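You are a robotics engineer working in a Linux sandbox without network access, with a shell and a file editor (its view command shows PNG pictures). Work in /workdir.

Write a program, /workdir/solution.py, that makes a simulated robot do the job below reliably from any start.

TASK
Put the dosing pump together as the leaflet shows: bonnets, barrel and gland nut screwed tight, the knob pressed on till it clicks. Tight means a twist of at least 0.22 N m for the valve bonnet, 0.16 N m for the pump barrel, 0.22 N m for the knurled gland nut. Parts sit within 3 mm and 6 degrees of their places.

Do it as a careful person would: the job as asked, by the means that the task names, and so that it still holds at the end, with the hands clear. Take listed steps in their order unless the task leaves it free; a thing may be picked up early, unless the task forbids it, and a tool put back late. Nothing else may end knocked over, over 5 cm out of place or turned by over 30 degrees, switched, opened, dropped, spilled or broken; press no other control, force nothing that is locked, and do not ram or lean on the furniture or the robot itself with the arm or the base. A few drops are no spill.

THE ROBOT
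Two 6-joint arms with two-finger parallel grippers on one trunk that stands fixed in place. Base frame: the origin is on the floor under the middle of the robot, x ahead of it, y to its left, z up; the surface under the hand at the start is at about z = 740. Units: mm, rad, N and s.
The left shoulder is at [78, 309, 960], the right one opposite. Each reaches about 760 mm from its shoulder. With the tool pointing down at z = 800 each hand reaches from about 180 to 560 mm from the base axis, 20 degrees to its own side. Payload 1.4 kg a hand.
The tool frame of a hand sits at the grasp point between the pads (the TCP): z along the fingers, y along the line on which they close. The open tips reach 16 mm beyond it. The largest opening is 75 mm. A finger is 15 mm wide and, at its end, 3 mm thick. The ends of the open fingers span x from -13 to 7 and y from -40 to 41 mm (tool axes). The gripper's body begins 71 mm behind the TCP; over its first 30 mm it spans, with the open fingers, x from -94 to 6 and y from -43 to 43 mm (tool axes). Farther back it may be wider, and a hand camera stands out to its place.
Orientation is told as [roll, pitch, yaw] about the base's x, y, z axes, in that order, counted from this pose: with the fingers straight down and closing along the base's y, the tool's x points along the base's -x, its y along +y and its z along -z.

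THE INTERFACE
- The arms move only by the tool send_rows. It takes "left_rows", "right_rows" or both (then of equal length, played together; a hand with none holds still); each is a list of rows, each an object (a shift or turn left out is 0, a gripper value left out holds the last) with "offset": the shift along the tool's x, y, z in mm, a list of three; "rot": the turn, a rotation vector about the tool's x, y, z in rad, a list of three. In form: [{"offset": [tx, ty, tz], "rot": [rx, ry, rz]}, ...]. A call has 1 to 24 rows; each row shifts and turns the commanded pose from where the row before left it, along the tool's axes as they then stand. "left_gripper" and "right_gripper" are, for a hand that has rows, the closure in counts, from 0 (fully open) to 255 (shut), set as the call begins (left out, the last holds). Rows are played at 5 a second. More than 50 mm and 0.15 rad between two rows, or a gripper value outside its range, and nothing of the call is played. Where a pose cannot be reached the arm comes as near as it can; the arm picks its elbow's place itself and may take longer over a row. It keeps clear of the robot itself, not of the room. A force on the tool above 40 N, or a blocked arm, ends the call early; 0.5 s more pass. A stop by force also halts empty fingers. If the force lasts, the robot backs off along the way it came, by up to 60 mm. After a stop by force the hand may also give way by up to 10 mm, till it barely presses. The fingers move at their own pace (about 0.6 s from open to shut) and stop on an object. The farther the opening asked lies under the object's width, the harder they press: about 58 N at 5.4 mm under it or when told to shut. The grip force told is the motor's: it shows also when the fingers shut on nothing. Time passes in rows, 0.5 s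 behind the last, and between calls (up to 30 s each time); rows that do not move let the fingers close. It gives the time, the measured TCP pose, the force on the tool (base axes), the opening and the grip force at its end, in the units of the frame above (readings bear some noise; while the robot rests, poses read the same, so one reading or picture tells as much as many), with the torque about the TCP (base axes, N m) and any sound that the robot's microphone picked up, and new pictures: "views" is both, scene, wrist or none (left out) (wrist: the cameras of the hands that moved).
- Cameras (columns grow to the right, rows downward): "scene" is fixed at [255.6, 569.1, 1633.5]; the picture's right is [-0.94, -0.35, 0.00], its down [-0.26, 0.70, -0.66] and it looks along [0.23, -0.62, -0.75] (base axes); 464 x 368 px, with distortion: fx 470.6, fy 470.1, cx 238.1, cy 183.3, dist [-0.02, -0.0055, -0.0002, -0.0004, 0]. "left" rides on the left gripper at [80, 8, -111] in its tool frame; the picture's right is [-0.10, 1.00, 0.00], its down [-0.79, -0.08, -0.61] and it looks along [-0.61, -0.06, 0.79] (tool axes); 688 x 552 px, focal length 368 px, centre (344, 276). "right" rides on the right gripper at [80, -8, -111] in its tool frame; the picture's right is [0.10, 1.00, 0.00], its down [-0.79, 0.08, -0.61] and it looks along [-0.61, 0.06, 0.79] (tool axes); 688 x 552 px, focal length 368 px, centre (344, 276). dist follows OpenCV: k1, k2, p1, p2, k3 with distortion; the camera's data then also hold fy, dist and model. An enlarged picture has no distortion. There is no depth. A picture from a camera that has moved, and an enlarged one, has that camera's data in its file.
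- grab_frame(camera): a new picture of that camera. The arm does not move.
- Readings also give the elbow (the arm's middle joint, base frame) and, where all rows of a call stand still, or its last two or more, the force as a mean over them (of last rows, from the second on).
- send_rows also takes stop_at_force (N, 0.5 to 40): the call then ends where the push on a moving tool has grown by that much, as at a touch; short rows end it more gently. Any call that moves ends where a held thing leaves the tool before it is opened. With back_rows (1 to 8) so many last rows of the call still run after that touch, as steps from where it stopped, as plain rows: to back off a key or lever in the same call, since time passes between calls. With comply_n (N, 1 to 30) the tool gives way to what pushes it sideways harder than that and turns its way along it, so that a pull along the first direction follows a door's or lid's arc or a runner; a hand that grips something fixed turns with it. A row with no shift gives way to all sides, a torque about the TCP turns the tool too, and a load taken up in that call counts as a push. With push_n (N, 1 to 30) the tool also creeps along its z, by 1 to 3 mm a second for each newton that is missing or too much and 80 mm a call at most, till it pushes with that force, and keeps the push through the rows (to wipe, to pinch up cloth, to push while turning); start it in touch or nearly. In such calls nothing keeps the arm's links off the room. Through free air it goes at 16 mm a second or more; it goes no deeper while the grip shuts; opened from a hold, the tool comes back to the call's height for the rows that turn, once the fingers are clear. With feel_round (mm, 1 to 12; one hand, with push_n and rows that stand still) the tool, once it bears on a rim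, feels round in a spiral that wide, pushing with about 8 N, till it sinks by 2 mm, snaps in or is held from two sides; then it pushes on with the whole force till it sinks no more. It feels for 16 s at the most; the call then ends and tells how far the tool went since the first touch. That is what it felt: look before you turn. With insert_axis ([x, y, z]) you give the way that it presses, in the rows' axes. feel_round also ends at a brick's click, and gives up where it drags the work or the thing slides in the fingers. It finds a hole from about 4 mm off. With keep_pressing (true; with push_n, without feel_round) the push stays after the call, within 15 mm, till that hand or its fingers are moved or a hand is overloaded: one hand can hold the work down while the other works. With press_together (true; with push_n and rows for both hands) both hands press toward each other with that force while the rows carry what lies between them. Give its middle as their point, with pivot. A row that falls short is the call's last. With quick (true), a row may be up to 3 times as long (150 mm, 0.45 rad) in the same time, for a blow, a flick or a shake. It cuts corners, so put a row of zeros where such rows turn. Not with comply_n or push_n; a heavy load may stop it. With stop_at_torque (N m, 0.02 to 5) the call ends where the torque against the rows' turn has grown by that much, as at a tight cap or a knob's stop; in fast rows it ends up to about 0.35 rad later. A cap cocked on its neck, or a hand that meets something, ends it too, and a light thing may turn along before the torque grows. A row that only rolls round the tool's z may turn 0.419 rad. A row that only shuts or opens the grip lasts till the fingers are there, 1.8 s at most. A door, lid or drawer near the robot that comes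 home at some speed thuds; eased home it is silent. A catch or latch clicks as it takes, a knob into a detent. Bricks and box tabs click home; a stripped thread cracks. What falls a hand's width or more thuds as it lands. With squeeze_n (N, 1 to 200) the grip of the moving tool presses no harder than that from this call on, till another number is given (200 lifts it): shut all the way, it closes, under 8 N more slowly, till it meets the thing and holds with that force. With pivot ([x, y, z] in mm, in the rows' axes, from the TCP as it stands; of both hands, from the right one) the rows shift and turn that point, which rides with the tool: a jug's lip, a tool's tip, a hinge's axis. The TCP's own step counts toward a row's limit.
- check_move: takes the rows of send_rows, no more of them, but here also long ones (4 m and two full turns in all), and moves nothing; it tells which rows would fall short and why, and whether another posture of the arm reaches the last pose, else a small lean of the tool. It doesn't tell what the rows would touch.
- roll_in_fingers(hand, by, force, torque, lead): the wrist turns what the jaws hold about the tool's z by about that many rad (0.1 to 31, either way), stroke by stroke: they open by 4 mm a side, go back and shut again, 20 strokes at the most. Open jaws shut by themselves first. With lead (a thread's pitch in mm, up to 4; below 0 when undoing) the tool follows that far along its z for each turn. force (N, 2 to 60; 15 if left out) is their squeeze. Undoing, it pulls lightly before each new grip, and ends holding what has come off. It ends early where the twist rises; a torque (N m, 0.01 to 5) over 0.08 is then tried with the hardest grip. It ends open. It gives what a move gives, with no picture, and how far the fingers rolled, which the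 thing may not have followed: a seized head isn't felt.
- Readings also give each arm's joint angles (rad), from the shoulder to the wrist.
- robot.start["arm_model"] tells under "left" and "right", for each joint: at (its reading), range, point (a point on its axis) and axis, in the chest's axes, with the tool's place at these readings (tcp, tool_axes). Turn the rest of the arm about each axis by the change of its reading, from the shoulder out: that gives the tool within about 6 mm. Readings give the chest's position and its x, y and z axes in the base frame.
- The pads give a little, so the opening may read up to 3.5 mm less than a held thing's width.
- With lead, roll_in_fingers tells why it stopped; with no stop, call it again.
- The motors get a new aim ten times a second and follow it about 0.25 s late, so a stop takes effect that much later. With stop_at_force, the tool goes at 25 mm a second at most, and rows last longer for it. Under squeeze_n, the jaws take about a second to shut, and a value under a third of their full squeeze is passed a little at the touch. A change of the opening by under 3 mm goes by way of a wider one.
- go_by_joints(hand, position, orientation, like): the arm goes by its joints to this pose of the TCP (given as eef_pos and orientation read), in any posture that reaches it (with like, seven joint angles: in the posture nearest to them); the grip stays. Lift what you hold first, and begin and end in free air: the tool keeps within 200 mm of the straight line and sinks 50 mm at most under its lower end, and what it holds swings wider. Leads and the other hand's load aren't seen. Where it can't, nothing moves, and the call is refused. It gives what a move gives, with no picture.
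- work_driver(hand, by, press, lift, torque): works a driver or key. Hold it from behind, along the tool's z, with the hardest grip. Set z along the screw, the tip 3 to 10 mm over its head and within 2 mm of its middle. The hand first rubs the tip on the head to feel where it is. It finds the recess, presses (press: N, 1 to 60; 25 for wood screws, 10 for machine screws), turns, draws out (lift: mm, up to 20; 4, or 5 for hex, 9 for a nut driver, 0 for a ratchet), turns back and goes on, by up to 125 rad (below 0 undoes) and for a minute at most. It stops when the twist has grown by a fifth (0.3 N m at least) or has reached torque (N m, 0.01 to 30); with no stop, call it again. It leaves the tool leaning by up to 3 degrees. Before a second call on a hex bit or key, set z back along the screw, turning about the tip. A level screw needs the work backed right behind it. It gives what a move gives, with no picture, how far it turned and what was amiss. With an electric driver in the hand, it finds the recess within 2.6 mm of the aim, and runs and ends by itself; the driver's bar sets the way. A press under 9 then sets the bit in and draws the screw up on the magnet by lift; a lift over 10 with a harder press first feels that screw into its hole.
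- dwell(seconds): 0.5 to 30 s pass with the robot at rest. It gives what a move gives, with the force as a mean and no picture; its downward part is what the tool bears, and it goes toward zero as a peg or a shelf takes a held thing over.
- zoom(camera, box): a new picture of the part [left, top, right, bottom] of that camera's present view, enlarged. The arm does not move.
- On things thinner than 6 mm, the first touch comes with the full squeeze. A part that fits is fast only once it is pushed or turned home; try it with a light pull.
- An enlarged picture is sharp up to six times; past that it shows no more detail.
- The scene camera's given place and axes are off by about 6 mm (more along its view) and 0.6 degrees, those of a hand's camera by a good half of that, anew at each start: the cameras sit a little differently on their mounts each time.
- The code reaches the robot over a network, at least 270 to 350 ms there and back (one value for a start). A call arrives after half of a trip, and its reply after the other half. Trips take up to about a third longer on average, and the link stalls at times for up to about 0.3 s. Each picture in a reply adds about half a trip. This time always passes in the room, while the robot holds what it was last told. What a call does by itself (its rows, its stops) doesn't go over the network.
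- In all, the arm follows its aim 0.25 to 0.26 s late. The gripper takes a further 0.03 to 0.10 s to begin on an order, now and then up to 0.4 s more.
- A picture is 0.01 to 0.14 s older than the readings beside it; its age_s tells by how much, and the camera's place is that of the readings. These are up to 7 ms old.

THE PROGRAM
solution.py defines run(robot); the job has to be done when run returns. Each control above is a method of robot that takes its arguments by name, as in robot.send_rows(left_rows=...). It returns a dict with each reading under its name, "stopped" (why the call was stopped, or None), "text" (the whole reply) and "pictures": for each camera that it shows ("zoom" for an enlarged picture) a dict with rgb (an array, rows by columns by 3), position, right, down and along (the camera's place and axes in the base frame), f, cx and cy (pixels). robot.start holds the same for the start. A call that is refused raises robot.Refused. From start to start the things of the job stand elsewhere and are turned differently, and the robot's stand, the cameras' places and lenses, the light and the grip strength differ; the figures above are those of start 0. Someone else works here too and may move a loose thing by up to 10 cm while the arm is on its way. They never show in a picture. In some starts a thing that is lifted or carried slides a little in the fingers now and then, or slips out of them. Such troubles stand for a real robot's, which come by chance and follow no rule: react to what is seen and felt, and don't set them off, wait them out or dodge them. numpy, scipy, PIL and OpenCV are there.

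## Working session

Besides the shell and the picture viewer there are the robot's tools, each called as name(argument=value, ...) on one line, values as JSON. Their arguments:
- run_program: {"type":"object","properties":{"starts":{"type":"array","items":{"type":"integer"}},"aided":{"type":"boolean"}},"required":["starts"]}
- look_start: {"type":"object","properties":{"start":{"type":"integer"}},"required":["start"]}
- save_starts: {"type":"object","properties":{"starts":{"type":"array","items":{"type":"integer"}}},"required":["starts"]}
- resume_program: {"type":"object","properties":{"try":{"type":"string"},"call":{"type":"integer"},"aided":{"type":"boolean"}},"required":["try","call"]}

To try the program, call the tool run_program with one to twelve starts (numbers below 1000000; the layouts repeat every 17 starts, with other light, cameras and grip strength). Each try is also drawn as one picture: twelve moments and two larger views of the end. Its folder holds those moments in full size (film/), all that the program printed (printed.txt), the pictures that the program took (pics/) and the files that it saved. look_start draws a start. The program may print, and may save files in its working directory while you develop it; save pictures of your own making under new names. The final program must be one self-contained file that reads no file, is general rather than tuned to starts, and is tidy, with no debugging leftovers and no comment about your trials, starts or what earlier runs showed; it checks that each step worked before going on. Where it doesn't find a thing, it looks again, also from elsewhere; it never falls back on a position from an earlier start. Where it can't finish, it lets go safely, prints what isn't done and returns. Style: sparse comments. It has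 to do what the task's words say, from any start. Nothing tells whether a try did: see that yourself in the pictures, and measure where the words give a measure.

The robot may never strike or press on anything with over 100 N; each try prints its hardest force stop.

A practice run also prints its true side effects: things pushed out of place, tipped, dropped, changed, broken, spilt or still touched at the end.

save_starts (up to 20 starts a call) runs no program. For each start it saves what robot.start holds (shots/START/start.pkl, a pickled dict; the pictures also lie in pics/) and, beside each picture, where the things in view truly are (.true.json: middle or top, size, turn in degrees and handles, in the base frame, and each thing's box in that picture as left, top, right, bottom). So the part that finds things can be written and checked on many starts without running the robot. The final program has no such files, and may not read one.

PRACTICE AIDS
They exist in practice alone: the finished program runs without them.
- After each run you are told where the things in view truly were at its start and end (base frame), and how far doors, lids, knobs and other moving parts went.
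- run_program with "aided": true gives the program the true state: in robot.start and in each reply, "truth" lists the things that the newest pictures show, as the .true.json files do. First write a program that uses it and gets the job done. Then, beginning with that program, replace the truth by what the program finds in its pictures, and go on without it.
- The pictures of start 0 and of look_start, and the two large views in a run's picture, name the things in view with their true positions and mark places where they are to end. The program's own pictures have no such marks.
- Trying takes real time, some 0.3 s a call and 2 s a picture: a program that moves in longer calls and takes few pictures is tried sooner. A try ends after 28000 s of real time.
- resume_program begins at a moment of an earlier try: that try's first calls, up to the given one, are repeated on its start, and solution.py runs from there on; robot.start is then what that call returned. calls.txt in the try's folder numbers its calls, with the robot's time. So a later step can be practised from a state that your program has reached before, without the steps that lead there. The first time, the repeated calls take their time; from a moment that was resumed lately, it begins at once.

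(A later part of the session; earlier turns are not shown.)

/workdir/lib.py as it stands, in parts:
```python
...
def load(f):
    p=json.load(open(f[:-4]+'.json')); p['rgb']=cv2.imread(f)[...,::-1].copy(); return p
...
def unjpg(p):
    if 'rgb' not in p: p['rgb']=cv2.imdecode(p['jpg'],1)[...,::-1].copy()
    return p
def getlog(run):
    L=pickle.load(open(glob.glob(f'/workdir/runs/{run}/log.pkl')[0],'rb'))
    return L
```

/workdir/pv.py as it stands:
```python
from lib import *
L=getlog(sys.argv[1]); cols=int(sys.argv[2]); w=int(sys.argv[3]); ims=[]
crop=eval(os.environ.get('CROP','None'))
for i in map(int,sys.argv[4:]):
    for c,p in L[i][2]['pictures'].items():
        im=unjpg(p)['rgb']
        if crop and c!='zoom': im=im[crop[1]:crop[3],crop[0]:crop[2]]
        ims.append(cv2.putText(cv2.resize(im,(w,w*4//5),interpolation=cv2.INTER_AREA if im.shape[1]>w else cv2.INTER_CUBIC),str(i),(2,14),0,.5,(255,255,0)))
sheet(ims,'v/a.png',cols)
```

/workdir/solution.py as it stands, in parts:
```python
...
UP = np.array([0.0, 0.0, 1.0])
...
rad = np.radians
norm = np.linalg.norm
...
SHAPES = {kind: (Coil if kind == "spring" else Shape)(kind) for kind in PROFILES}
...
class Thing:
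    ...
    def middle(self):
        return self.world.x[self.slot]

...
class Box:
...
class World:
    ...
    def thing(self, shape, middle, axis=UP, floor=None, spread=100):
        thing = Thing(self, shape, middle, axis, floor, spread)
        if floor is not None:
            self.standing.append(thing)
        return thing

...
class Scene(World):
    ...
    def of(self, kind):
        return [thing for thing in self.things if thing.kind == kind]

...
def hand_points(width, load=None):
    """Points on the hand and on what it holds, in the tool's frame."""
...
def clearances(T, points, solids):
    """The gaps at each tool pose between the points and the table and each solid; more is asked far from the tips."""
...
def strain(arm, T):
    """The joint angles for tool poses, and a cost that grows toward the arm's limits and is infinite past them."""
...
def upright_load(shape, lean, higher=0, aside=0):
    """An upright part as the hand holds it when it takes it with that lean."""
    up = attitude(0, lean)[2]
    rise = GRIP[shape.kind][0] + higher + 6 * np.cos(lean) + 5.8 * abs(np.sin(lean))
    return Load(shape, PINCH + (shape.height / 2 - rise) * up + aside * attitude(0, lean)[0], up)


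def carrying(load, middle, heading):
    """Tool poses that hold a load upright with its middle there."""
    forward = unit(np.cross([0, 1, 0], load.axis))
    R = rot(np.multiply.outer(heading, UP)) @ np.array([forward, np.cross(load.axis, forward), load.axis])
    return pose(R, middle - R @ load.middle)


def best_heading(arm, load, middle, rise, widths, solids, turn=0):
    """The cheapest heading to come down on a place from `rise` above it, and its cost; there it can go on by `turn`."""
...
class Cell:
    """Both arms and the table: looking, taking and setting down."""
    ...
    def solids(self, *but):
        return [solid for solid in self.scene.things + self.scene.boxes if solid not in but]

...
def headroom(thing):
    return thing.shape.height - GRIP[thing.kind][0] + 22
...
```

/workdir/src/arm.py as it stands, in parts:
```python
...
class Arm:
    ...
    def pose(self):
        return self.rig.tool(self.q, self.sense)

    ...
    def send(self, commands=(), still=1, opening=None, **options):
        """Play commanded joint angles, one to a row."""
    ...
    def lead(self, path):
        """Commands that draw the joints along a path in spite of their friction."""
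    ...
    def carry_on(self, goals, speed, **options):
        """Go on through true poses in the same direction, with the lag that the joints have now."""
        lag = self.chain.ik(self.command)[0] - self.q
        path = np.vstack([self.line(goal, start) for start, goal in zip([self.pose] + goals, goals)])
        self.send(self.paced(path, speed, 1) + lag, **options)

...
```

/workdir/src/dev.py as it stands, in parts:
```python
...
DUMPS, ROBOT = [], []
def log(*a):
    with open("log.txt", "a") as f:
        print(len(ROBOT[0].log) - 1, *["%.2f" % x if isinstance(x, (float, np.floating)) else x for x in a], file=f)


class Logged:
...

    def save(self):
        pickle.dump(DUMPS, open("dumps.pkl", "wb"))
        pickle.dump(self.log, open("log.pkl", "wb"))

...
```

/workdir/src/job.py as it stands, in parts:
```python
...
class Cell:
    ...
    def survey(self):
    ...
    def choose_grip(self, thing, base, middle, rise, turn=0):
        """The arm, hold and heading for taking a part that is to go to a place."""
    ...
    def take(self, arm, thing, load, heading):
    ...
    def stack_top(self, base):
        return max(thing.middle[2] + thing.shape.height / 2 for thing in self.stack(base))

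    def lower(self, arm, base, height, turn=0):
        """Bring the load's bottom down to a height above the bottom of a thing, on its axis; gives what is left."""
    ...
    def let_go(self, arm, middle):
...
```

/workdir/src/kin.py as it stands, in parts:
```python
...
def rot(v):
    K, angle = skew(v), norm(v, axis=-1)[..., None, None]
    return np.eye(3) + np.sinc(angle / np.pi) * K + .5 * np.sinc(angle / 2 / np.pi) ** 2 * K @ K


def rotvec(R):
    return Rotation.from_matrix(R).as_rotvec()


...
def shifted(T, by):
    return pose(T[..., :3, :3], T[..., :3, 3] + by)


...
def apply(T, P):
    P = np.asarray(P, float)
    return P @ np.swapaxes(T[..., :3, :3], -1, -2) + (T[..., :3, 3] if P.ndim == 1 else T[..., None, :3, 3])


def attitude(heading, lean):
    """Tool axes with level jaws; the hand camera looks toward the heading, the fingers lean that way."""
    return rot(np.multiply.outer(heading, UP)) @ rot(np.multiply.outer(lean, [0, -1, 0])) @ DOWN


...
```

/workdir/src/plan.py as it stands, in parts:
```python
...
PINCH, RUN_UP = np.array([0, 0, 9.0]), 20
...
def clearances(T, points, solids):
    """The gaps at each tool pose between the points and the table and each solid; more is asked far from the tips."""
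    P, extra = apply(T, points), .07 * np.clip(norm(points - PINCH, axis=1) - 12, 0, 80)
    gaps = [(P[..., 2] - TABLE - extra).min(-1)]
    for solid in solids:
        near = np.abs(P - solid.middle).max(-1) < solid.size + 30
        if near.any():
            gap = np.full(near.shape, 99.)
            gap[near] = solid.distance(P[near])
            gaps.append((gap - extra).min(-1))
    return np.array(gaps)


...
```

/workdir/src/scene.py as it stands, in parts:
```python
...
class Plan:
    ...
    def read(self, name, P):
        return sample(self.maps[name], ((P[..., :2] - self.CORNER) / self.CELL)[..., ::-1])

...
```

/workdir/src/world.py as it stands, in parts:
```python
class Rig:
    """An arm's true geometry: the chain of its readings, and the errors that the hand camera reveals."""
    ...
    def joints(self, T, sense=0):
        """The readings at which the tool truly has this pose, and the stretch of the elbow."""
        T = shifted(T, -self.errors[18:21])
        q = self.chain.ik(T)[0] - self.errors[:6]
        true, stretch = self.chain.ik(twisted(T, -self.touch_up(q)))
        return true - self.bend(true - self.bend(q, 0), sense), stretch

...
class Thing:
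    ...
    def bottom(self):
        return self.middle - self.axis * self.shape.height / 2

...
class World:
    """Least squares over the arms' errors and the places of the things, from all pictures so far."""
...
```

```bash
cd /workdir; ls runs; grep -v track runs/013_start5/log.txt | cut -c1-220; echo; grep -v track runs/013_start10/log.txt | cut -c1-400 | head -40
```

```text
002_start9
003_start9
004_start26
004_start43
004_start9
005_start9
006_start26
006_start43
006_start60
006_start9
007_start0
007_start1
007_start2
007_start3
007_start4
007_start5
007_start6
007_start7
007_start8
008_start10
008_start11
008_start12
008_start13
008_start14
008_start15
008_start16
008_start9
009_start1
010_start1
010_start16
010_start3
010_start7
010_start8
010_start9
011_start5
012_start10
012_start5
013_start10
013_start5
20 spring? [616.74 206.63 752.  ] 0.69 [623.08 206.76 746.42] [ 0.07 -0.02  1.  ]
22 spring? [501.   485.97 752.  ] 0.50 [502.59 486.49 756.79] [-0.01  0.01  1.  ]
22 [('boss', [487.0, 93.0, 789.0]), ('port', [488.0, 171.0, 788.0]), ('port', [486.0, 15.0, 788.0]), ('ring', [610.0, 85.0, 744.0]), ('poppet', [411.0, 98.0, 755.0]), ('poppet', [645.0, 253.0, 755.0]), ('bush', [339.0, -
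22 grip seat [390.6  169.7  748.58] 0.22 left 15.00 -21.50
25   down [ 0.53  0.06 -0.84] [-0.65  0.32  0.68]
26   shut 26.40 49.80
29    load seat 0.69 [-0.05 -0.04 -0.74] [-0.21  0.08  0.06]
29   hover [-1.44  1.91 19.22] -16.78
30   reading [ 0.32 -0.28  0.16]
30    load seat 0.73 [-0.22 -0.04  0.18] [ 0.28  0.08 -0.08]
30   seen [ 0.5   0.25 -0.03] [-2.8, 1.7, 0.0]
32   left seat True [0.29 0.22 0.04] [488.03 171.15 787.92]
32 grip poppet [410.67  98.02 755.14] 0.01 left 15.00 -29.93
35   down [-0.24  0.16 -0.82] [0.1  0.13 0.86]
36   shut 17.20 50.10
39    load poppet 0.77 [-0.85 -0.14  1.44] [-0.13  0.23  0.04]
39   hover [-0.85  1.24 25.24] -16.74
40   reading [-0.8   0.41  2.97]
40    load poppet 0.69 [-0.41 -0.14  0.76] [-0.46  0.55  0.14]
40   seen [-0.72  0.88  2.84] [-2.0, 1.1, 1.1]
42   left poppet True [-0.06  0.42 -0.76] [487.97 171.54 790.23]
42 grip spring [621.64 206.87 747.99] 0.91 left 35.00 -14.41
45   down [ 2.97 -0.3  -1.73] [-3.39  0.56 -0.29]
46   shut 12.30 49.60
49    load spring 0.23 [-7.81 -1.28  3.59] [-1.14 -1.49  0.83]
49   hover [-1.13 -0.19 19.31] -16.70
50   reading [ 1.85 -0.06  0.55]
50    load spring 0.28 [2.02 0.97 3.63] [  1.38 -11.32   0.43]
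50   seen [ 1.9   0.12 -0.01] [-0.8, -0.3, 4.9]
52   left spring True [0.51 0.28 0.98] [487.92 171.94 815.19]
52 grip seat [356.05 250.37 748.7 ] 0.45 left 25.00 -59.50
55   down [ 1.75 -1.16 -0.5 ] [-1.91  0.95 -0.29]
56   shut 26.50 49.70
59    load seat 0.69 [-0.93 -0.16  0.59] [ 0.66  0.89 -0.3 ]
59   hover [-1.59  1.36 19.27] -33.88
60   reading [0.52 0.15 1.04]
60    load seat 0.75 [-0.44 -0.06  0.67] [ 0.03  0.34 -0.01]
60   seen [0.53 0.55 0.97] [-2.9, 2.2, 0.0]
62   left seat True [0.37 0.42 0.23] [486.23  14.44 788.1 ]
62 grip poppet [645.49 252.53 754.52] 0.25 left 40.00 -4.63
65   down [-2.09 -0.1  -1.41] [ 0.69 -0.15  2.43]
66   shut 17.60 50.30
69    load poppet 0.81 [-1.32 -0.14  1.98] [ 0.17  0.05 -0.14]
69   hover [-0.32 -0.08 25.57] -33.81
70   reading [-1.05  0.69  0.2 ]
70    load poppet 0.67 [-0.76 -0.14  1.31] [-0.16  0.11  0.13]
70   seen [-0.26 -1.13 -1.15] [-1.3, 1.2, 1.1]
72   left poppet True [-0.18  0.16 -0.62] [486.07  14.58 790.41]
72 grip spring [507.91 488.45 748.01] 1.08 left 25.00 82.83
75   down [ 0.38  2.09 -0.54] [-2.14 -0.31  0.33]
76   shut 12.90 50.20
79    load spring 0.31 [-1.28 -0.37  5.66] [-7.39  2.55  4.25]
79   hover [ 0.07 -1.31 21.34] -33.80
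80   reading [-0.42  0.66  0.48]
80    load spring 0.46 [-2.44 -0.48  6.01] [-8.07 -0.68  4.65]
80   seen [-0.92  1.38 -0.66] [-0.5, -0.2, 2.4]
82   left spring True [ 0.04  0.6  -0.17] [485.98  15.55 813.46]
82 grip ring [610.2   84.87 743.61]

20 spring? [581.03 -11.92 752.  ] 0.50 [588.35 -12.55 747.02] [-0.87  0.49  0.03]
22 spring? [475.27 335.36 752.  ] 0.66 [483.95 336.62 740.96] [0.02 0.02 1.  ]
22 [('boss', [485.0, -54.0, 789.0]), ('port', [486.0, 24.0, 788.0]), ('port', [484.0, -132.0, 788.0]), ('ring', [624.0, -210.0, 744.0]), ('bush', [567.0, -282.0, 747.0]), ('nut', [556.0, -451.0, 752.0]), ('barrel', [599.0, -114.0, 780.0]), ('poppet', [396.0, 5.0, 755.0]), ('seat', [325.0, -61.0, 749.0]), ('bonnet', [618.0, 119.0, 775.0]), ('knob', [353.0, -248.0, 751.0]), ('seat', [359.0, -133.0, 
22 grip seat [324.88 -61.41 748.67] 0.26 left 20.00 -53.77
25   down [ 1.09 -0.68  0.97] [-0.96  0.16 -1.29]
26   shut 26.20 57.90
29    load seat 0.66 [-0.66 -0.04 -0.45] [-0.1   0.7   0.04]
29   hover [ 0.62  1.82 18.73] -32.93
30   reading [0.69 0.42 2.2 ]
30    load seat 0.73 [ 0.02  0.05 -0.  ] [-0.08  0.12  0.03]
30   seen [0.14 0.54 2.42] [-3.4, 1.7, 0.7]
32   left seat True [0.42 0.32 0.05] [486.24  24.47 787.76]
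32 grip poppet [395.48   4.96 755.04] 0.10 left 20.00 -41.34
35   down [-0.46  0.19 -0.15] [ 0.41 -0.1   0.3 ]
36   shut 17.30 58.20
39    load poppet 0.73 [-0.49 -0.16  1.39] [-0.41  0.19  0.15]
39   hover [-0.62  1.5  24.3 ] -32.88
40   reading [ 0.89 -0.21  1.51]
40    load poppet 0.65 [-0.75 -0.12  1.26] [-0.15  0.17  0.05]
40   seen [ 0.76 -0.15  1.92] [-0.6, -0.7, 1.0]
42   left poppet True [ 0.67 -0.16 -0.04] [486.9   24.34 790.82]
42 grip spring [480.9  336.27 747.98] 1.22 left 20.00 89.93
45   down [ 0.06 -0.76 -0.67] [ 0.76 -0.29  0.61]
46   shut 12.20 57.90
49    load spring 0.36 [ 2.83  0.16 -4.  ] [-1.14 -1.33  0.44]
49   hover [-1.18 -1.57 18.81] -32.86
50   reading [-0.63  0.22 -0.18]
50    load spring 0.44 [ 2.79  0.38 -3.07] [-0.52 -1.23  0.2 ]
50   seen [-1.73  0.75  0.59] [0.1, 0.8, 2.7]
52   left spring True [-0.59 -0.02 -0.05] [486.75  24.03 812.93]
52 grip seat [ 358.77 -133.65  748.72] 0.47 left 45.00 -55.44
55   down [-1.18  0.9  -0.69] [0.94 0.22 1.32]
56   shut 26.00 58.00
59    load seat 0.70 [-0.59  0.07  1.2 ] [-0.42  0.09  0.42]
59   hover [ 1.23  1.33 21.14] -45.58
60   reading [ 0.11 -0.21 -0.1 ]
60    load seat 0.65 [-1.26 -0.29  2.05] [ 0.02  0.46 -0.02]
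60   seen [-0.48 -0.3   0.36] [-0.3, 1.0, 1.7]
62   left seat True [-0.1  -0.4   0.08] [ 483.61 -132.72  787.92]
62 grip poppet [540.2  -86.7  754.76] 1.08 right 20.00 -1.05
```

```bash
cd /workdir; ls runs/013_start5 runs/013_start5/film; cat runs/013_start5/printed.txt | head -70 | cut -c1-250
```

```text
runs/013_start5:
calls.txt
dumps.pkl
film
film.png
log.pkl
log.txt
pics
printed.txt
solution.py

runs/013_start5/film:
00_0s.png
01_21s.png
02_37s.png
03_61s.png
04_114s.png
05_139s.png
06_160s.png
07_195s.png
08_235s.png
09_279s.png
10_317s.png
11_356s.png
Traceback (most recent call last):
  File "solution.py", line 1525, in run
    put("ring", boss, 15.6)
    ~~~^^^^^^^^^^^^^^^^^^^^
  File "solution.py", line 1513, in put
    arm, load, heading = c.choose_grip(thing, base, goal(), c.stack_top(base) + 12 - base.bottom[2] - height)
                         ~~~~~~~~~~~~~^^^^^^^^^^^^^^^^^^^^^^^^^^^^^^^^^^^^^^^^^^^^^^^^^^^^^^^^^^^^^^^^^^^^^^^
  File "solution.py", line 1397, in choose_grip
    raise Trouble(f"the {thing.kind} can't be reached")
<run_path>.Trouble: the ring can't be reached
```

View /workdir/runs/013_start10/film.png

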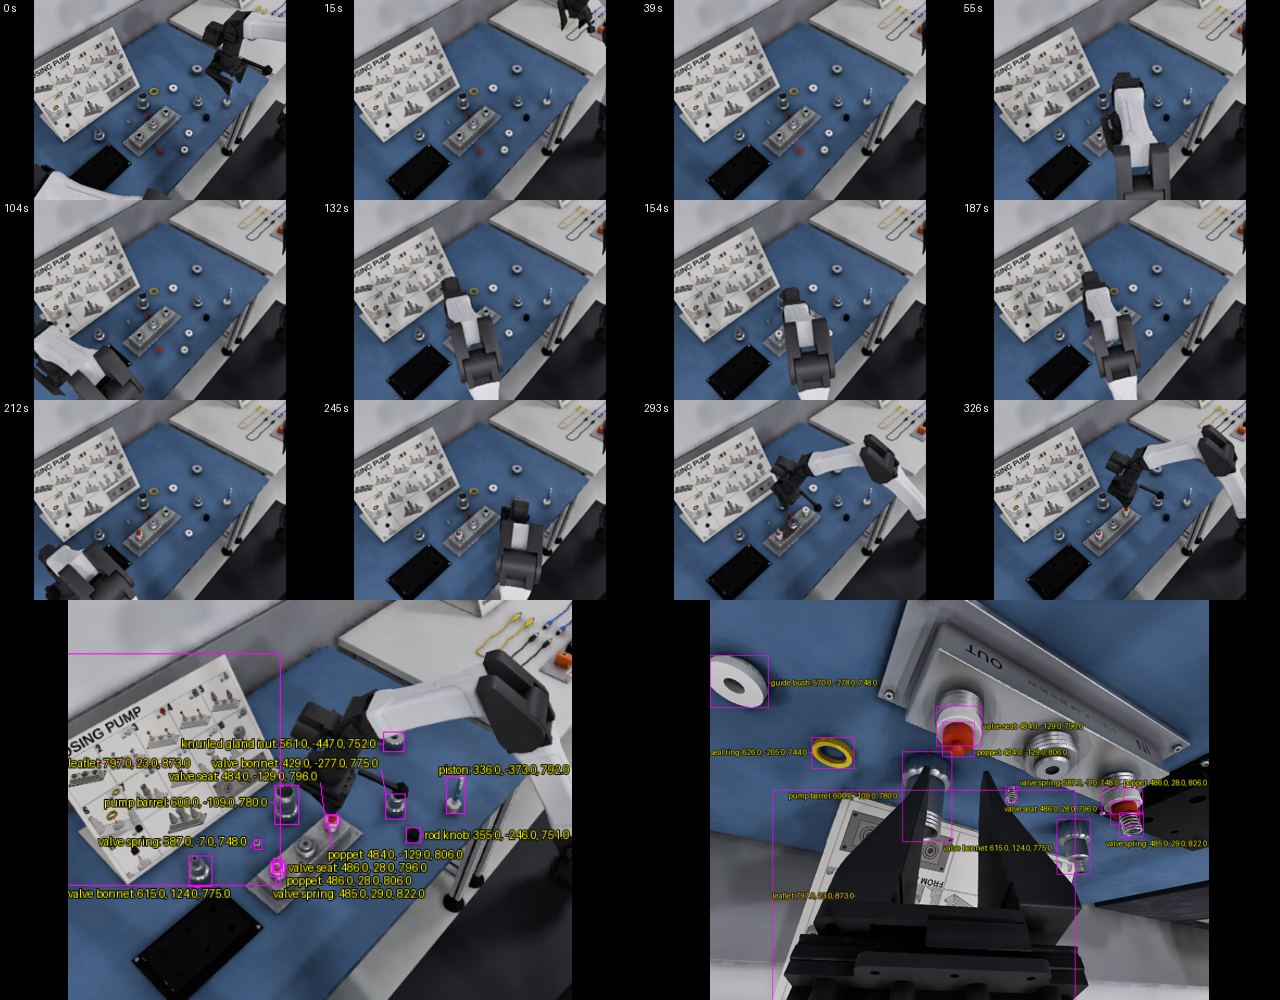

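```bash
cd /workdir; python - <<'E'
import json,glob
for s in range(17):
    fs=glob.glob(f'shots/{s}/pics/*.true.json')+glob.glob(f'shots/{s}/*.true.json')
    seen={}
    for f in fs:
        d=json.load(open(f))
        d=d if isinstance(d,list) else d.get('things',d)
        if s==0 and not seen: print(str(d)[:900])
        for t in d:
            seen[str(t.get('name'))+str(t.get('middle',t.get('top')))]=t
    print(s,[ (t.get('middle',t.get('top')),t.get('size')) for k,t in seen.items() if 'spring' in k])
E
```

```text
[{'name': 'valve seat', 'centre': [382.0, 29.0, 748.0], 'size': [28.0, 28.0, 17.0], 'yaw': -52.0, 'tilt': 0, 'foot_top_z': [740.0, 757.0], 'box': [266, 259, 278, 271]}, {'name': 'valve spring', 'centre': [321.0, 52.0, 748.0], 'size': [14.0, 13.0, 16.0], 'yaw': 102.0, 'tilt': 0, 'foot_top_z': [740.0, 756.0], 'box': [293, 279, 299, 287]}, {'name': 'valve seat', 'centre': [611.0, -128.0, 748.0], 'size': [28.0, 28.0, 17.0], 'yaw': 37.0, 'tilt': 0, 'foot_top_z': [740.0, 757.0], 'box': [198, 182, 209, 193]}, {'name': 'poppet', 'centre': [384.0, 81.0, 755.0], 'size': [19.0, 19.0, 30.0], 'yaw': 91.0, 'tilt': 0, 'foot_top_z': [740.0, 770.0], 'box': [259, 278, 268, 289]}, {'name': 'valve spring', 'centre': [585.0, 90.0, 748.0], 'size': [14.0, 13.0, 16.0], 'yaw': 163.0, 'tilt': 0, 'foot_top_z': [740.0, 756.0], 'box': [173, 257, 179, 265]}, {'name': 'seal ring', 'centre': [583.0, -260.0, 744.0], 'si
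0 [(None, [14.0, 13.0, 16.0])]
1 [(None, [14.0, 13.0, 16.0])]
2 [(None, [14.0, 13.0, 16.0])]
3 [(None, [14.0, 13.0, 16.0])]
4 [(None, [14.0, 13.0, 16.0])]
5 [(None, [14.0, 13.0, 16.0])]
6 [(None, [14.0, 13.0, 16.0])]
7 [(None, [14.0, 13.0, 16.0])]
8 [(None, [14.0, 13.0, 16.0])]
9 [(None, [14.0, 13.0, 16.0])]
10 [(None, [14.0, 13.0, 16.0])]
11 [(None, [14.0, 13.0, 16.0])]
12 [(None, [14.0, 13.0, 16.0])]
13 [(None, [14.0, 13.0, 16.0])]
14 [(None, [14.0, 13.0, 16.0])]
15 [(None, [14.0, 13.0, 16.0])]
16 [(None, [14.0, 13.0, 16.0])]
```

```bash
cd /workdir; python - <<'E'
import json,glob
for s in range(17):
    fs=glob.glob(f'shots/{s}/pics/*.true.json')+glob.glob(f'shots/{s}/*.true.json')
    seen={}
    for f in fs:
        d=json.load(open(f))
        d=d if isinstance(d,list) else d.get('things',d)
        for t in d:
            seen[str(t.get('name'))+str(t.get('centre'))]=t
    print(s,[ (t['centre'],t['tilt']) for k,t in seen.items() if 'spring' in k], [(t['name'],t['tilt']) for t in seen.values() if t['tilt']>3 and 'spring' not in t['name']])
E
CROP=None python pv.py 013_start10 2 600 20 22
```

```text
0 [([321.0, 52.0, 748.0], 0), ([585.0, 90.0, 748.0], 0)] []
1 [([445.0, 248.0, 751.0], 0), ([376.0, 386.0, 748.0], 0)] []
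2 [([443.0, 357.0, 748.0], 0), ([411.0, 162.0, 748.0], 0)] []
3 [([293.0, 105.0, 748.0], 0), ([309.0, 75.0, 747.0], 90)] []
4 [([424.0, 592.0, 748.0], 0), ([398.0, 553.0, 748.0], 0)] []
5 [([501.0, 495.0, 748.0], 0), ([619.0, 216.0, 748.0], 0)] []
6 [([301.0, 52.0, 748.0], 0), ([192.0, 320.0, 748.0], 0)] []
7 [([311.0, 177.0, 748.0], 0), ([442.0, 101.0, 756.0], 0)] []
8 [([592.0, 32.0, 747.0], 90), ([330.0, -13.0, 748.0], 0)] []
9 [([535.0, 148.0, 766.0], 0), ([432.0, 138.0, 748.0], 103)] []
10 [([587.0, -7.0, 748.0], 0), ([477.0, 339.0, 748.0], 0)] []
11 [([342.0, 308.0, 748.0], 0), ([560.0, 467.0, 748.0], 0)] []
12 [([423.0, 108.0, 748.0], 0), ([360.0, 137.0, 748.0], 0)] []
13 [([364.0, 199.0, 748.0], 0)] []
14 [([245.0, 342.0, 748.0], 0), ([351.0, 400.0, 748.0], 0)] []
15 [([494.0, -43.0, 748.0], 0), ([476.0, -128.0, 748.0], 0)] []
16 [([525.0, 45.0, 756.0], 0), ([473.0, 499.0, 748.0], 0)] []
```

View /workdir/v/a.png

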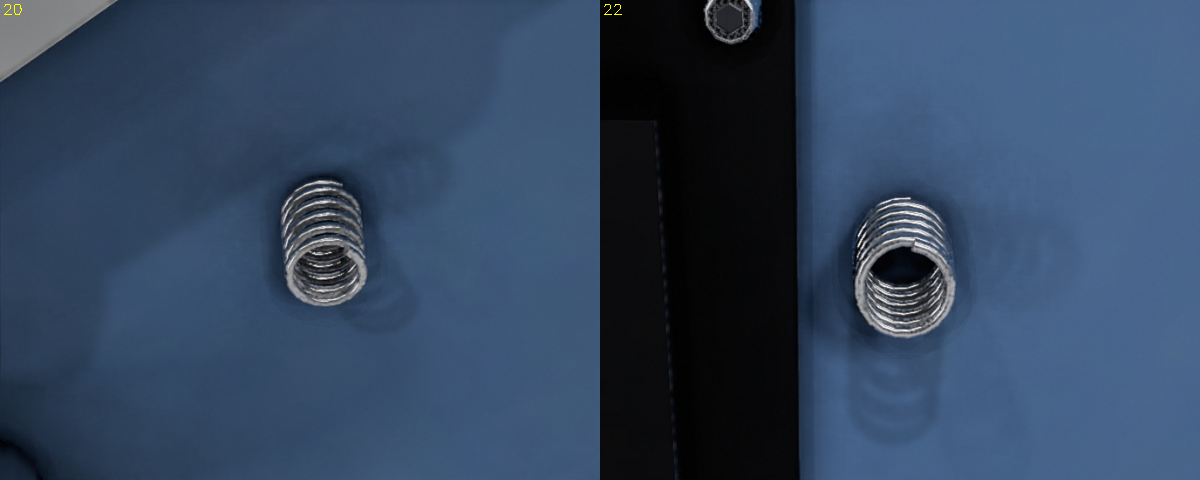

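```bash
cd /workdir; export OMP_NUM_THREADS=1; cat > t6.py <<'E'
import os; os.environ['MODS']='kin shapes vision coil world scene arm plan job'
from lib import *
for s in range(17):
    st=pickle.load(open(f'shots/{s}/start.pkl','rb'))
    fs=glob.glob(f'shots/{s}/pics/*.true.json')
    T={}
    for f in fs:
        for t in json.load(open(f)): T[t['name']]=t
    if s==0: print([ (k,v['centre'],v['size']) for k,v in T.items() if k not in('valve seat','poppet','valve spring')])
    L=getlog(f'00[78]_start{s}')
    tr=L[0][2]['truth'] if 'truth' in L[0][2] else None
    names={t['name']:t for e in L for t in (e[2].get('truth') or [])}
    if s==0: print(list(names))
    break
w=World(); 
class A: pass
a=A(); a.rig=Rig(w,st,'left'); a.chain=a.rig.chain
print(np.degrees(a.chain.range).round())
for z in (820,840,860,880,900,920,940):
    row=[]
    for r in (400,420,440,460,480,500,520,540):
        P=pose(attitude(-.4,0),np.r_[a.chain.base+r*np.array([np.cos(.4),-np.sin(.4)]),z])
        q,stt=a.rig.joints(P); row.append('%.2f/%3.0f'%(stt,np.degrees(q[3])))
    print(z,row)
E
python t6.py
```

```text
Traceback (most recent call last):
  File "/workdir/t6.py", line 8, in <module>
    for t in json.load(open(f)): T[t['name']]=t
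                                   ~^^^^^^^^
TypeError: string indices must be integers, not 'str'
```

```bash
cd /workdir; export OMP_NUM_THREADS=1; cat > t6.py <<'E'
import os; os.environ['MODS']='kin shapes vision coil world scene arm plan job'
from lib import *
def truth(s):
    T={}
    for f in glob.glob(f'shots/{s}/pics/*.true.json'):
        for t in json.load(open(f))['things']: T[t['name'],tuple(t['centre'])]=t
    return list(T.values())
if __name__=='__main__':
  print({t['name']:(t['centre'],t['size']) for t in truth(0)})
  st=pickle.load(open(f'shots/0/start.pkl','rb'))
  w=World(); 
  class A: pass
  a=A(); a.rig=Rig(w,st,'left'); a.chain=a.rig.chain
  print(np.degrees(a.chain.range).round().tolist())
  for z in (820,840,860,880,900,920,940):
    row=[]
    for r in (400,420,440,460,480,500,520,540):
        P=pose(attitude(-.4,0),np.r_[a.chain.base+r*np.array([np.cos(.4),-np.sin(.4)]),z])
        q,stt=a.rig.joints(P); row.append('%.2f/%3.0f'%(stt,np.degrees(q[3])))
    print(z,row)
E
python t6.py; cat lay.py | head -30
```

```text
{'valve seat': ([611.0, -128.0, 748.0], [28.0, 28.0, 17.0]), 'valve spring': ([585.0, 90.0, 748.0], [14.0, 13.0, 16.0]), 'poppet': ([384.0, 81.0, 755.0], [19.0, 19.0, 30.0]), 'seal ring': ([583.0, -260.0, 744.0], [39.0, 39.0, 8.0]), 'piston': ([366.0, -261.0, 792.0], [32.0, 32.0, 105.0]), 'guide bush': ([573.0, -7.0, 748.0], [38.0, 38.0, 15.0]), 'valve bonnet': ([658.0, 173.0, 775.0], [42.0, 42.0, 70.0]), 'pump barrel': ([537.0, -167.0, 780.0], [51.0, 51.0, 80.0]), 'knurled gland nut': ([416.0, -181.0, 752.0], [51.0, 51.0, 25.0]), 'rod knob': ([389.0, -57.0, 751.0], [26.0, 26.0, 22.0])}
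[[-148.0, 173.0], [-88.0, 118.0], [2.0, 175.0], [-88.0, 88.0], [2.0, 178.0], [-118.0, 118.0]]
820 ['0.84/ 56', '0.88/ 60', '0.92/ 65', '0.96/ 71', '1.00/ 82', '1.03/ 87', '1.07/ 87', '1.11/ 86']
840 ['0.85/ 60', '0.89/ 64', '0.93/ 68', '0.97/ 75', '1.00/ 90', '1.04/ 89', '1.08/ 89', '1.12/ 88']
860 ['0.87/ 64', '0.90/ 68', '0.94/ 72', '0.98/ 80', '1.01/ 92', '1.05/ 91', '1.09/ 91', '1.13/ 90']
880 ['0.88/ 68', '0.91/ 72', '0.95/ 77', '0.99/ 85', '1.02/ 94', '1.06/ 93', '1.10/ 93', '1.14/ 92']
900 ['0.89/ 72', '0.93/ 76', '0.96/ 82', '1.00/ 97', '1.04/ 96', '1.07/ 95', '1.11/ 95', '1.15/ 94']
920 ['0.91/ 76', '0.94/ 81', '0.98/ 88', '1.01/ 99', '1.05/ 98', '1.09/ 97', '1.12/ 96', '1.16/ 96']
940 ['0.93/ 81', '0.96/ 86', '1.00/ 96', '1.03/101', '1.07/100', '1.10/ 99', '1.14/ 98', '1.17/ 98']
from fitlib import *
def truth(n):
    T={}
    for f in glob.glob(f'shots/{n}/pics/*.true.json'):
        for t in json.load(open(f))['things']:
            T[(t['name'],tuple(t['centre']))]=t
    return list(T.values())
if __name__=='__main__':
    im=np.full((1500,900,3),255,np.uint8)
    P=lambda p:(int(p[0]),int(850-p[1]))
    for s in (300,-300):
        for r in (300,480,600,680): cv2.circle(im,P((60,s)),r,(200,200,200),1)
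    names=set()
    for n in range(17):
        T=truth(n);far=[]
        for t in T:
            names.add(t['name']);c=t['centre']
            if t['size'][0]>110: 
                continue
            r=min(np.hypot(c[0]-60,c[1]-s) for s in(300,-300))
            cv2.putText(im,str(n),P(c),0,.45,(200,0,0) if r>640 else (0,0,200),1)
            if r>620: far.append((t['name'].split()[-1],int(r),int(c[0]),int(c[1])))
        print(n,len(T),far,[(t['name'],t['centre'],t['yaw']) for t in T if t['size'][0]>110])
    print(names)
    cv2.imwrite('v/a.png',im[::1,::1,::-1])
```

```bash
cd /workdir; head -5 runs/013_start5/calls.txt | cut -c1-200; tail -3 runs/013_start5/calls.txt | cut -c1-200; ls -la --time-style=full-iso runs/013_start5 runs/012_start5 | cut -c24-; python - <<'E'
import os; os.environ['MODS']='kin'
from lib import *
L=getlog('013_start5'); print(len(L)); print(L[30][2]['text'][:1500]); print(L[30][2].keys())
E
```

```text
1 1.0 s go_by_joints
2 5.0 s send_rows
3 6.1 s go_by_joints
4 11.7 s send_rows
5 12.2 s zoom
80 348.6 s send_rows
81 352.7 s send_rows
82 355.7 s send_rows


nt    4096 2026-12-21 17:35:53.369222983 +0000 .
nt    4096 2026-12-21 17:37:17.937228010 +0000 ..
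nt    3913 1970-01-01 00:00:00.000000000 +0000 calls.txt
nt    4096 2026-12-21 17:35:53.341222982 +0000 film
nt 1303788 1970-01-01 00:00:00.000000000 +0000 film.png
nt  864987 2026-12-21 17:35:36.637221989 +0000 log.pkl
nt   34645 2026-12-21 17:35:36.633221989 +0000 out.pkl
nt    4096 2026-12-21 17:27:09.567151182 +0000 pics
nt       0 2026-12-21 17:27:09.486893787 +0000 printed.txt
nt   75977 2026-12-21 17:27:08.781778189 +0000 solution.py



nt    4096 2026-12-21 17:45:03.945255711 +0000 .
nt    4096 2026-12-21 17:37:17.937228010 +0000 ..
nt    1676 1970-01-01 00:00:00.000000000 +0000 calls.txt
nt   44775 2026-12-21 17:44:39.225254242 +0000 dumps.pkl
nt    4096 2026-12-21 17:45:03.925255710 +0000 film
nt 1328259 1970-01-01 00:00:00.000000000 +0000 film.png
nt 6457958 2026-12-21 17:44:39.233254242 +0000 log.pkl
nt   13407 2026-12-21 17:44:39.221254242 +0000 log.txt
nt    4096 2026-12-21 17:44:34.565618048 +0000 pics
nt     542 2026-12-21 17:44:39.221254242 +0000 printed.txt
nt   77915 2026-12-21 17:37:17.943848872 +0000 solution.py
83
t: 139.1
left_eef_pos: [483.2, 180.2, 810.6]
left_orientation: [0.012, -0.22, -0.295]
left_ft_force: [-2.8, 1.7, 0.0]
left_mean force: [-2.37, 1.33, 0.24]
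left_wrist_torque: [-0.02, 0.03, -0.05]
left_gripper_width: 26.4
left_finger_force: 49.9
left_joint angles: [0.281, 0.745, 0.0, 1.471, 0.707, 1.58, -0.014]
left_elbow: [250.7, 246.1, 1154.3]
right_eef_pos: [198.5, -574.3, 1001.0]
right_orientation: [-0.009, -0.135, -1.106]
right_ft_force: [-0.2, 0.4, -0.5]
right_mean force: [0.37, -0.17, -0.17]
right_wrist_torque: [-0.03, 0.01, 0.03]
right_gripper_width: 74.9
right_finger_force: 0.1
right_joint angles: [-1.1, 0.182, 0.0, 1.529, 1.297, 1.581, 0.009]
right_elbow: [90.5, -358.7, 1217.9]
left joints allow a turn about the tool's z of: [2.094, -2.094]
chest position: [0.0, -0.1, 960.0]
chest axes: [[1.0, 0.0, 0.0], [0.0, 1.0, 0.0], [0.0, 0.0, 1.0]]
dict_keys(['stopped', 'text', 't', 'left_eef_pos', 'left_orientation', 'left_ft_force', 'left_mean force', 'left_wrist_torque', 'left_gripper_width', 'left_finger_force', 'left_joint angles', 'left_elbow', 'right_eef_pos', 'right_orientation', 'right_ft_force', 'right_mean force', 'right_wrist_torque', 'right_gripper_width', 'right_finger_force', 'right_joint angles', 'right_elbow', "left joints allow a turn about the tool's z of", 'chest position', 'chest axes', 'pictures'])
```

```bash
cd /workdir; export OMP_NUM_THREADS=1
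cat >> src/dev.py <<'E'


import io, zlib, base64


def _named():
    g = globals()
    named = {k: v for k, v in g.items() if isinstance(v, type) and v.__module__ == __name__}
    named.update({"shape:" + k: v for k, v in SHAPES.items()}, UP=UP, WOBBLE=Rig.WOBBLE, STRAINED=Rig.STRAINED, robot=ROBOT[0])
    return named


def checkpoint(cell):
    ids = {id(v): k for k, v in _named().items()}
    class P(pickle.Pickler):
        def persistent_id(self, o):
            return "view" if isinstance(o, View) else ids.get(id(o))
    for arm in cell.arms:
        arm.reply = {k: v for k, v in arm.reply.items() if k != "pictures"}
    f = io.BytesIO()
    P(f).dump((cell, ROBOT[0].count(), {k: v for k, v in ROBOT[0].start.items() if k != "pictures"},
               {c: dict(p, rgb=p["rgb"] * 0) for c, p in ROBOT[0].start["pictures"].items()}))
    open("state_%d.pkl" % ROBOT[0].count(), "wb").write(zlib.compress(f.getvalue()))
    log("CHECKPOINT")


def restore(data):
    named = _named()
    class U(pickle.Unpickler):
        def persistent_load(self, k):
            return named.get(k)
    cell, n, start, pictures = U(io.BytesIO(zlib.decompress(data))).load()
    ROBOT[0].start = dict(start, pictures=pictures)
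    ROBOT[0].log = [("skip", {}, {"pictures": {}})] * n + ROBOT[0].log[:1]
    return cell


def truth(arm, name, near=None):
    found = [t for t in arm.reply.get("truth") or [] if name in t["name"]]
    if near is not None and found:
        found = [min(found, key=lambda t: norm(np.array(t["centre"][:2]) - near[:2]))]
    return [(t["centre"], t["yaw"], t["tilt"]) for t in found]
E
sed -i 's/    def save(self):/    def count(self):\n        return len(self.log) - 1\n\n    def save(self):/' src/dev.py
cat > build.sh <<'E'
#!/bin/bash
cd /workdir; cat src/{kin,shapes,vision,coil,world,scene,arm,plan,job,dev}.py $1 > solution.py
if [ -n "$2" ]; then echo "STATE = base64.b64decode('$(base64 -w0 $2)')" >> solution.py; else echo "STATE = None" >> solution.py; fi
python -m py_compile solution.py
E
cat > t7.py <<'E'
import os; os.environ['MODS']='kin shapes vision coil world scene arm plan job'
from lib import *
L=getlog('013_start5'); D=pickle.load(open('runs/013_start5/dumps.pkl','rb'))[-1]
class R: start=L[0][2]
for p in R.start['pictures'].values(): unjpg(p)
c=Cell(R); sc=c.scene; arm=c.arms[1]; sc.x[arm.rig.slot]=D['errors']
for k,m,a,_ in D['things']: sc.things.append(sc.thing(SHAPES[k],m,UP))
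sc.boxes=[Box(*b) for b in D['boxes']]
ring=sc.of('ring')[0]; boss=sc.of('boss')[0]
print([(t.kind,t.middle.round().tolist()) for t in sc.things])
for lean in range(10,60,5):
    load=upright_load(ring.shape,rad(lean))
    print(lean,best_heading(arm,load,ring.middle,headroom(ring),[53],c.solids(ring)),best_heading(arm,load,boss.bottom+19.6*UP,18,[47],c.solids(ring,boss)))
    T=carrying(load,ring.middle,rad(-20)); print('   ',clearances(T,hand_points(53),c.solids(ring)), strain(arm,T)[1])
    T=carrying(load,boss.bottom+19.6*UP,rad(-20)); print('   ',clearances(T,hand_points(47),c.solids(ring,boss)))
E
python t7.py
```

```text
[('boss', [487.0, 92.0, 789.0]), ('port', [488.0, 170.0, 788.0]), ('port', [486.0, 14.0, 788.0]), ('ring', [610.0, 85.0, 744.0]), ('bush', [340.0, -139.0, 748.0]), ('piston', [658.0, -109.0, 792.0]), ('nut', [505.0, -117.0, 752.0]), ('knob', [360.0, -68.0, 751.0]), ('bonnet', [400.0, 383.0, 775.0]), ('barrel', [605.0, -305.0, 780.0]), ('bonnet', [406.0, 490.0, 775.0]), ('seat', [488.0, 171.0, 796.0]), ('poppet', [487.0, 171.0, 806.0]), ('spring', [488.0, 172.0, 823.0]), ('seat', [486.0, 15.0, 797.0]), ('poppet', [486.0, 15.0, 805.0]), ('spring', [486.0, 16.0, 821.0])]
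10 (np.float64(inf), np.float64(-2.1178949315183377)) (np.float64(0.2807255667486284), np.float64(-0.45300286626841885))
    [ 0.06 33.05 23.86 57.16 57.87 60.74] inf
    [54.56 38.98 37.5  38.05 37.42 32.96 32.17 34.3  32.05 93.4  46.56 15.06]
15 (np.float64(inf), np.float64(-2.1178949315183377)) (np.float64(0.004143727078505521), np.float64(-0.45300286626841885))
    [ 0.05 31.32 36.1  27.58 20.86 13.63 66.85 56.36 50.74] inf
    [54.54 38.53 38.53 37.06 36.72 31.26 33.3  35.42 33.1  93.4  46.54 15.04]
20 (np.float64(inf), np.float64(-2.1178949315183377)) (np.float64(0.004412705384475524), np.float64(-0.45300286626841885))
    [ 0.03 21.19 24.13 15.4   9.38  7.27 76.64 54.38 39.67] inf
    [54.52 38.1  39.01 36.11 36.05 29.77 34.55 36.31 34.95 93.4  46.52 15.02]
25 (np.float64(inf), np.float64(-2.1178949315183377)) (np.float64(0.004673812070552952), np.float64(-0.45300286626841885))
    [ 0.02 13.52 11.95  3.25  2.8   5.3  86.44 51.77 27.97] 2.849594598581187
    [54.51 37.25 39.69 35.06 35.42 28.07 37.64 36.95 36.36 93.4  46.51 15.01]
30 (np.float64(inf), np.float64(-2.1178949315183377)) (np.float64(0.004925003726495958), np.float64(-0.45300286626841885))
    [-0.    6.7  -0.35 -2.8   2.7   5.3  89.39 47.23 15.73] 0.8692112487071303
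    [54.49 36.34 44.33 32.79 34.35 26.65 38.57 37.63 38.13 93.4  46.49 14.99]
35 (np.float64(inf), np.float64(-2.1178949315183377)) (np.float64(0.005164302848309821), np.float64(-0.45300286626841885))
    [-0.02  0.54 -4.74 -2.7   2.64  5.5  89.58 34.53  3.03] 0.03964657114600398
    [54.48 35.53 45.67 32.36 33.07 26.85 39.62 41.26 40.09 93.4  46.48 14.98]
40 (np.float64(inf), np.float64(-2.1178949315183377)) (np.float64(0.005389814874265653), np.float64(-0.45300286626841885))
    [ -0.03  -4.    -5.2   -2.6    2.63   5.3   89.59  21.48 -10.02] 0.0
    [54.46 34.61 31.75 31.79 26.7  45.11 42.6  46.46 14.96]
45 (np.float64(inf), np.float64(-2.1178949315183377)) (np.float64(0.005599744840139642), np.float64(-0.45300286626841885))
    [ -0.04  -6.94  -4.4   -2.8    3.24  10.52  89.65   8.17 -21.47] 0.0
    [54.45 33.63 30.54 30.35 26.29 49.13 46.45 14.95]
50 (np.float64(inf), np.float64(-2.1178949315183377)) (np.float64(0.005792413458568346), np.float64(-0.45300286626841885))
    [ -0.05   0.22  -4.4    2.18  10.04  21.81  89.78  -5.29 -27.51] 0.0
    [54.44 32.69 29.76 29.24 26.83 52.37 46.44 14.94]
55 (np.float64(inf), np.float64(-2.1178949315183377)) (np.float64(0.00596627242481701), np.float64(-0.45300286626841885))
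    [-10.81   6.81   1.47  44.79  13.2   17.89  16.94  57.44  89.96 -13.45 -32.83] 0.0
    [43.48 31.65 28.51 28.23 26.75 46.43 14.93]
```

```bash
cd /workdir; export OMP_NUM_THREADS=1; python - <<'E'
import re
s=open('src/plan.py').read()
s=s.replace("extra = apply(T, points), .07 * np.clip(norm(points - PINCH, axis=1) - 12, 0, 80)","extra = apply(T, points), .07 * np.clip(norm((points - PINCH)[:, ::2], axis=1) - 8, 0, 80)")
open('src/plan.py','w').write(s)
E
cat > ex10.py <<'E'
def stroke(c, arm, thing, angle, press, parts=4, **options):
    T0, centre = arm.pose, thing.middle.copy()
    for k in range(parts):
        a = np.linspace(k, k + 1, 7)[1:] * angle / parts
        R = rot(np.multiply.outer(-a, UP))
        T = pose(R @ T0[:3, :3], centre + R @ (T0[:3, 3] - centre) - np.multiply.outer(press + a * 4 / 2 / np.pi, UP))
        arm.send(arm.lead(arm.rig.joints(T)[0]), still=0, **options)
        got = rotvec(arm.pose[:3, :3] @ T[-1, :3, :3].T)
        log("   turn", np.degrees(a[-1]), "lag", np.degrees(got), arm.pose[:3, 3] - T[-1, :3, 3], "z", arm.pose[2, 3], arm.reply[arm.hand + "_ft_force"], arm.reply[arm.hand + "_wrist_torque"], [l for l in arm.reply["text"].split("\n") if "sound" in l or "heard" in l])


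def run(robot):
    robot = Logged(robot)
    try:
        c = Cell(robot); sc = c.scene
        c.survey()
        loose = lambda kind: [t for t in sc.of(kind) if t.floor is not None and t.axis is UP]
        def fetch(kind, base, height, turn=0):
            thing = min(loose(kind), key=lambda t: norm(t.middle - base.middle))
            goal = base.bottom + (height + thing.shape.height / 2) * UP
            arm, load, heading = c.choose_grip(thing, base, goal, c.stack_top(base) + 12 - base.bottom[2] - height, turn)
            c.take(arm, thing, load, heading)
            return arm
        def put(kind, base, height):
            arm = fetch(kind, base, height)
            c.lower(arm, base, height)
            return c.let_go(arm, base.bottom + (height + SHAPES[kind].height / 2) * UP)
        for port in sc.of("port"):
            seat = put("seat", port, 8)
            poppet = put("poppet", seat, 3)
            put("spring", poppet, 23)
        checkpoint(c)
        port = sc.of("port")[0]
        arm = fetch("bonnet", port, 16, rad(80))
        c.lower(arm, port, 16, rad(80))
        log(truth(arm, "bonnet", port.middle))
        checkpoint(c)
        for k in range(3):
            arm.carry_on([shifted(arm.pose, -3 * UP)], 1, still=3, views="wrist")
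            log(arm.pose[:3, 3], truth(arm, "bonnet", port.middle), arm.reply["left_ft_force"])
        stroke(c, arm, port, rad(80), 3)
        arm.send(still=3, views="wrist")
        log(truth(arm, "bonnet", port.middle))
        arm.send(still=5, opening=42, views="wrist")
        log(truth(arm, "bonnet", port.middle))
        checkpoint(c)
    except Exception:
        print(traceback.format_exc()[-700:])
    finally:
        robot.save()
E
./build.sh ex10.py
```

```text
(no output)
```

run_program(starts=[5], aided=true)

```text
start 5: the program ran to its end; ended at 363 s after 82 calls; force stops 0; side effects: none; picture: runs/014_start5/film.png
truly, at the start (base frame, mm): valve seat middle [388.0, 175.0, 748.0], turned -176.0 degrees; poppet middle [642.0, 262.0, 755.0], turned 171.0 degrees; valve spring middle [501.0, 495.0, 748.0], turned 136.0 degrees; valve seat middle [353.0, 256.0, 748.0], turned -85.0 degrees; poppet middle [409.0, 104.0, 755.0], turned 44.0 degrees; valve spring middle [619.0, 216.0, 748.0], turned -110.0 degrees; seal ring middle [609.0, 94.0, 744.0], turned -166.0 degrees; piston middle [658.0, -99.0, 792.0], turned -110.0 degrees; guide bush middle [341.0, -132.0, 748.0], turned -4.0 degrees; valve bonnet middle [395.0, 389.0, 775.0], turned -81.0 degrees; valve bonnet middle [400.0, 496.0, 775.0], turned -45.0 degrees; pump barrel middle [607.0, -296.0, 780.0], turned -71.0 degrees; knurled gland nut middle [506.0, -109.0, 752.0], turned -96.0 degrees; rod knob middle [360.0, -61.0, 751.0], turned -131.0 degrees
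truly, at the end (base frame, mm): valve seat middle [485.0, 178.0, 796.0], turned -172.0 degrees; poppet middle [486.0, 23.0, 806.0], turned 139.0 degrees; valve spring middle [486.0, 23.0, 822.0], turned 19.0 degrees; valve seat middle [485.0, 23.0, 796.0], turned -61.0 degrees; poppet middle [486.0, 178.0, 806.0], turned 58.0 degrees; valve spring middle [487.0, 178.0, 822.0], turned -113.0 degrees; seal ring middle [609.0, 94.0, 744.0], turned -166.0 degrees; piston middle [658.0, -99.0, 792.0], turned -110.0 degrees; guide bush middle [341.0, -132.0, 748.0], turned -4.0 degrees; valve bonnet middle [395.0, 389.0, 775.0], turned -81.0 degrees; valve bonnet middle [400.0, 496.0, 775.0], turned -45.0 degrees; pump barrel middle [607.0, -296.0, 780.0], turned -71.0 degrees; knurled gland nut middle [506.0, -109.0, 752.0], turned -96.0 degrees; rod knob middle [360.0, -61.0, 751.0], turned -131.0 degrees; leaflet middle [814.0, 154.0, 873.0], turned -88.0 degrees
ght, turn)
                         ~~~~~~~~~~~~~^^^^^^^^^^^^^^^^^^^^^^^^^^^^^^^^^^^^^^^^^^^^^^^^^^^^^^^^^^^^^^^^^^^^^^^^^^^
  File "solution.py", line 1389, in choose_grip
    there = best_heading(arm, load, middle, rise, [width + 8], self.solids(thing, *self.stack(base)), turn)[0]
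            ~~~~~~~~~~~~^^^^^^^^^^^^^^^^^^^^^^^^^^^^^^^^^^^^^^^^^^^^^^^^^^^^^^^^^^^^^^^^^^^^^^^^^^^^^^^^^^^
  File "solution.py", line 1235, in best_heading
    poses = [T, shifted(T, rise * UP)] + [carrying(load, middle, headings - turn)] * (turn > 0)
                                         ~~~~~~~~~~~~~~~~~~~~~~~~~~~~~~~~~~~~~~~~~~^~~~~~~~~~~~
TypeError: can't multiply sequence by non-int of type 'numpy.bool'
```

```bash
cd /workdir; export OMP_NUM_THREADS=1; ls runs/014_start5/; sed -i 's/\* (turn > 0)/* bool(turn)/' src/plan.py
python - <<'E'
s=open('ex10.py').read()
s=s.replace("c = Cell(robot); sc = c.scene\n        c.survey()","c = restore(STATE); sc = c.scene")
a=s.index('        for port in sc.of("port"):'); b=s.index('        port = sc.of("port")[0]')
s=s[:a]+s[b:]
open('ex10.py','w').write(s)
E
./build.sh ex10.py runs/014_start5/state_82.pkl; ls -la solution.py
```

```text
calls.txt
dumps.pkl
film
film.png
log.pkl
log.txt
pics
printed.txt
solution.py
state_82.pkl
-rw-r--r-- 1 agent agent 357554 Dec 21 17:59 solution.py
```

resume_program(try="014_start5", call=82, aided=true)

```text
start 5: the program ran to its end; ended at 415 s after 19 calls; force stops 0; side effects: none; picture: runs/015_start5/film.png
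truly, at the start (base frame, mm): valve seat middle [388.0, 175.0, 748.0], turned -176.0 degrees; poppet middle [642.0, 262.0, 755.0], turned 171.0 degrees; valve spring middle [501.0, 495.0, 748.0], turned 136.0 degrees; valve seat middle [353.0, 256.0, 748.0], turned -85.0 degrees; poppet middle [409.0, 104.0, 755.0], turned 44.0 degrees; valve spring middle [619.0, 216.0, 748.0], turned -110.0 degrees; seal ring middle [609.0, 94.0, 744.0], turned -166.0 degrees; piston middle [658.0, -99.0, 792.0], turned -110.0 degrees; guide bush middle [341.0, -132.0, 748.0], turned -4.0 degrees; valve bonnet middle [395.0, 389.0, 775.0], turned -81.0 degrees; valve bonnet middle [400.0, 496.0, 775.0], turned -45.0 degrees; pump barrel middle [607.0, -296.0, 780.0], turned -71.0 degrees; knurled gland nut middle [506.0, -109.0, 752.0], turned -96.0 degrees; rod knob middle [360.0, -61.0, 751.0], turned -131.0 degrees
truly, at the end (base frame, mm): poppet middle [486.0, 22.0, 806.0], turned 139.0 degrees; valve spring middle [486.0, 23.0, 822.0], turned 19.0 degrees; valve seat middle [486.0, 22.0, 796.0], turned -60.0 degrees; seal ring middle [609.0, 94.0, 744.0], turned -166.0 degrees; piston middle [658.0, -99.0, 792.0], turned -110.0 degrees; valve bonnet middle [485.0, 178.0, 825.0], turned 167.0 degrees; valve bonnet middle [400.0, 496.0, 775.0], turned -45.0 degrees; pump barrel middle [607.0, -296.0, 780.0], turned -71.0 degrees; knurled gland nut middle [506.0, -109.0, 752.0], turned -96.0 degrees; rod knob middle [360.0, -61.0, 751.0], turned -131.0 degrees; leaflet middle [814.0, 154.0, 873.0], turned -88.0 degrees
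```

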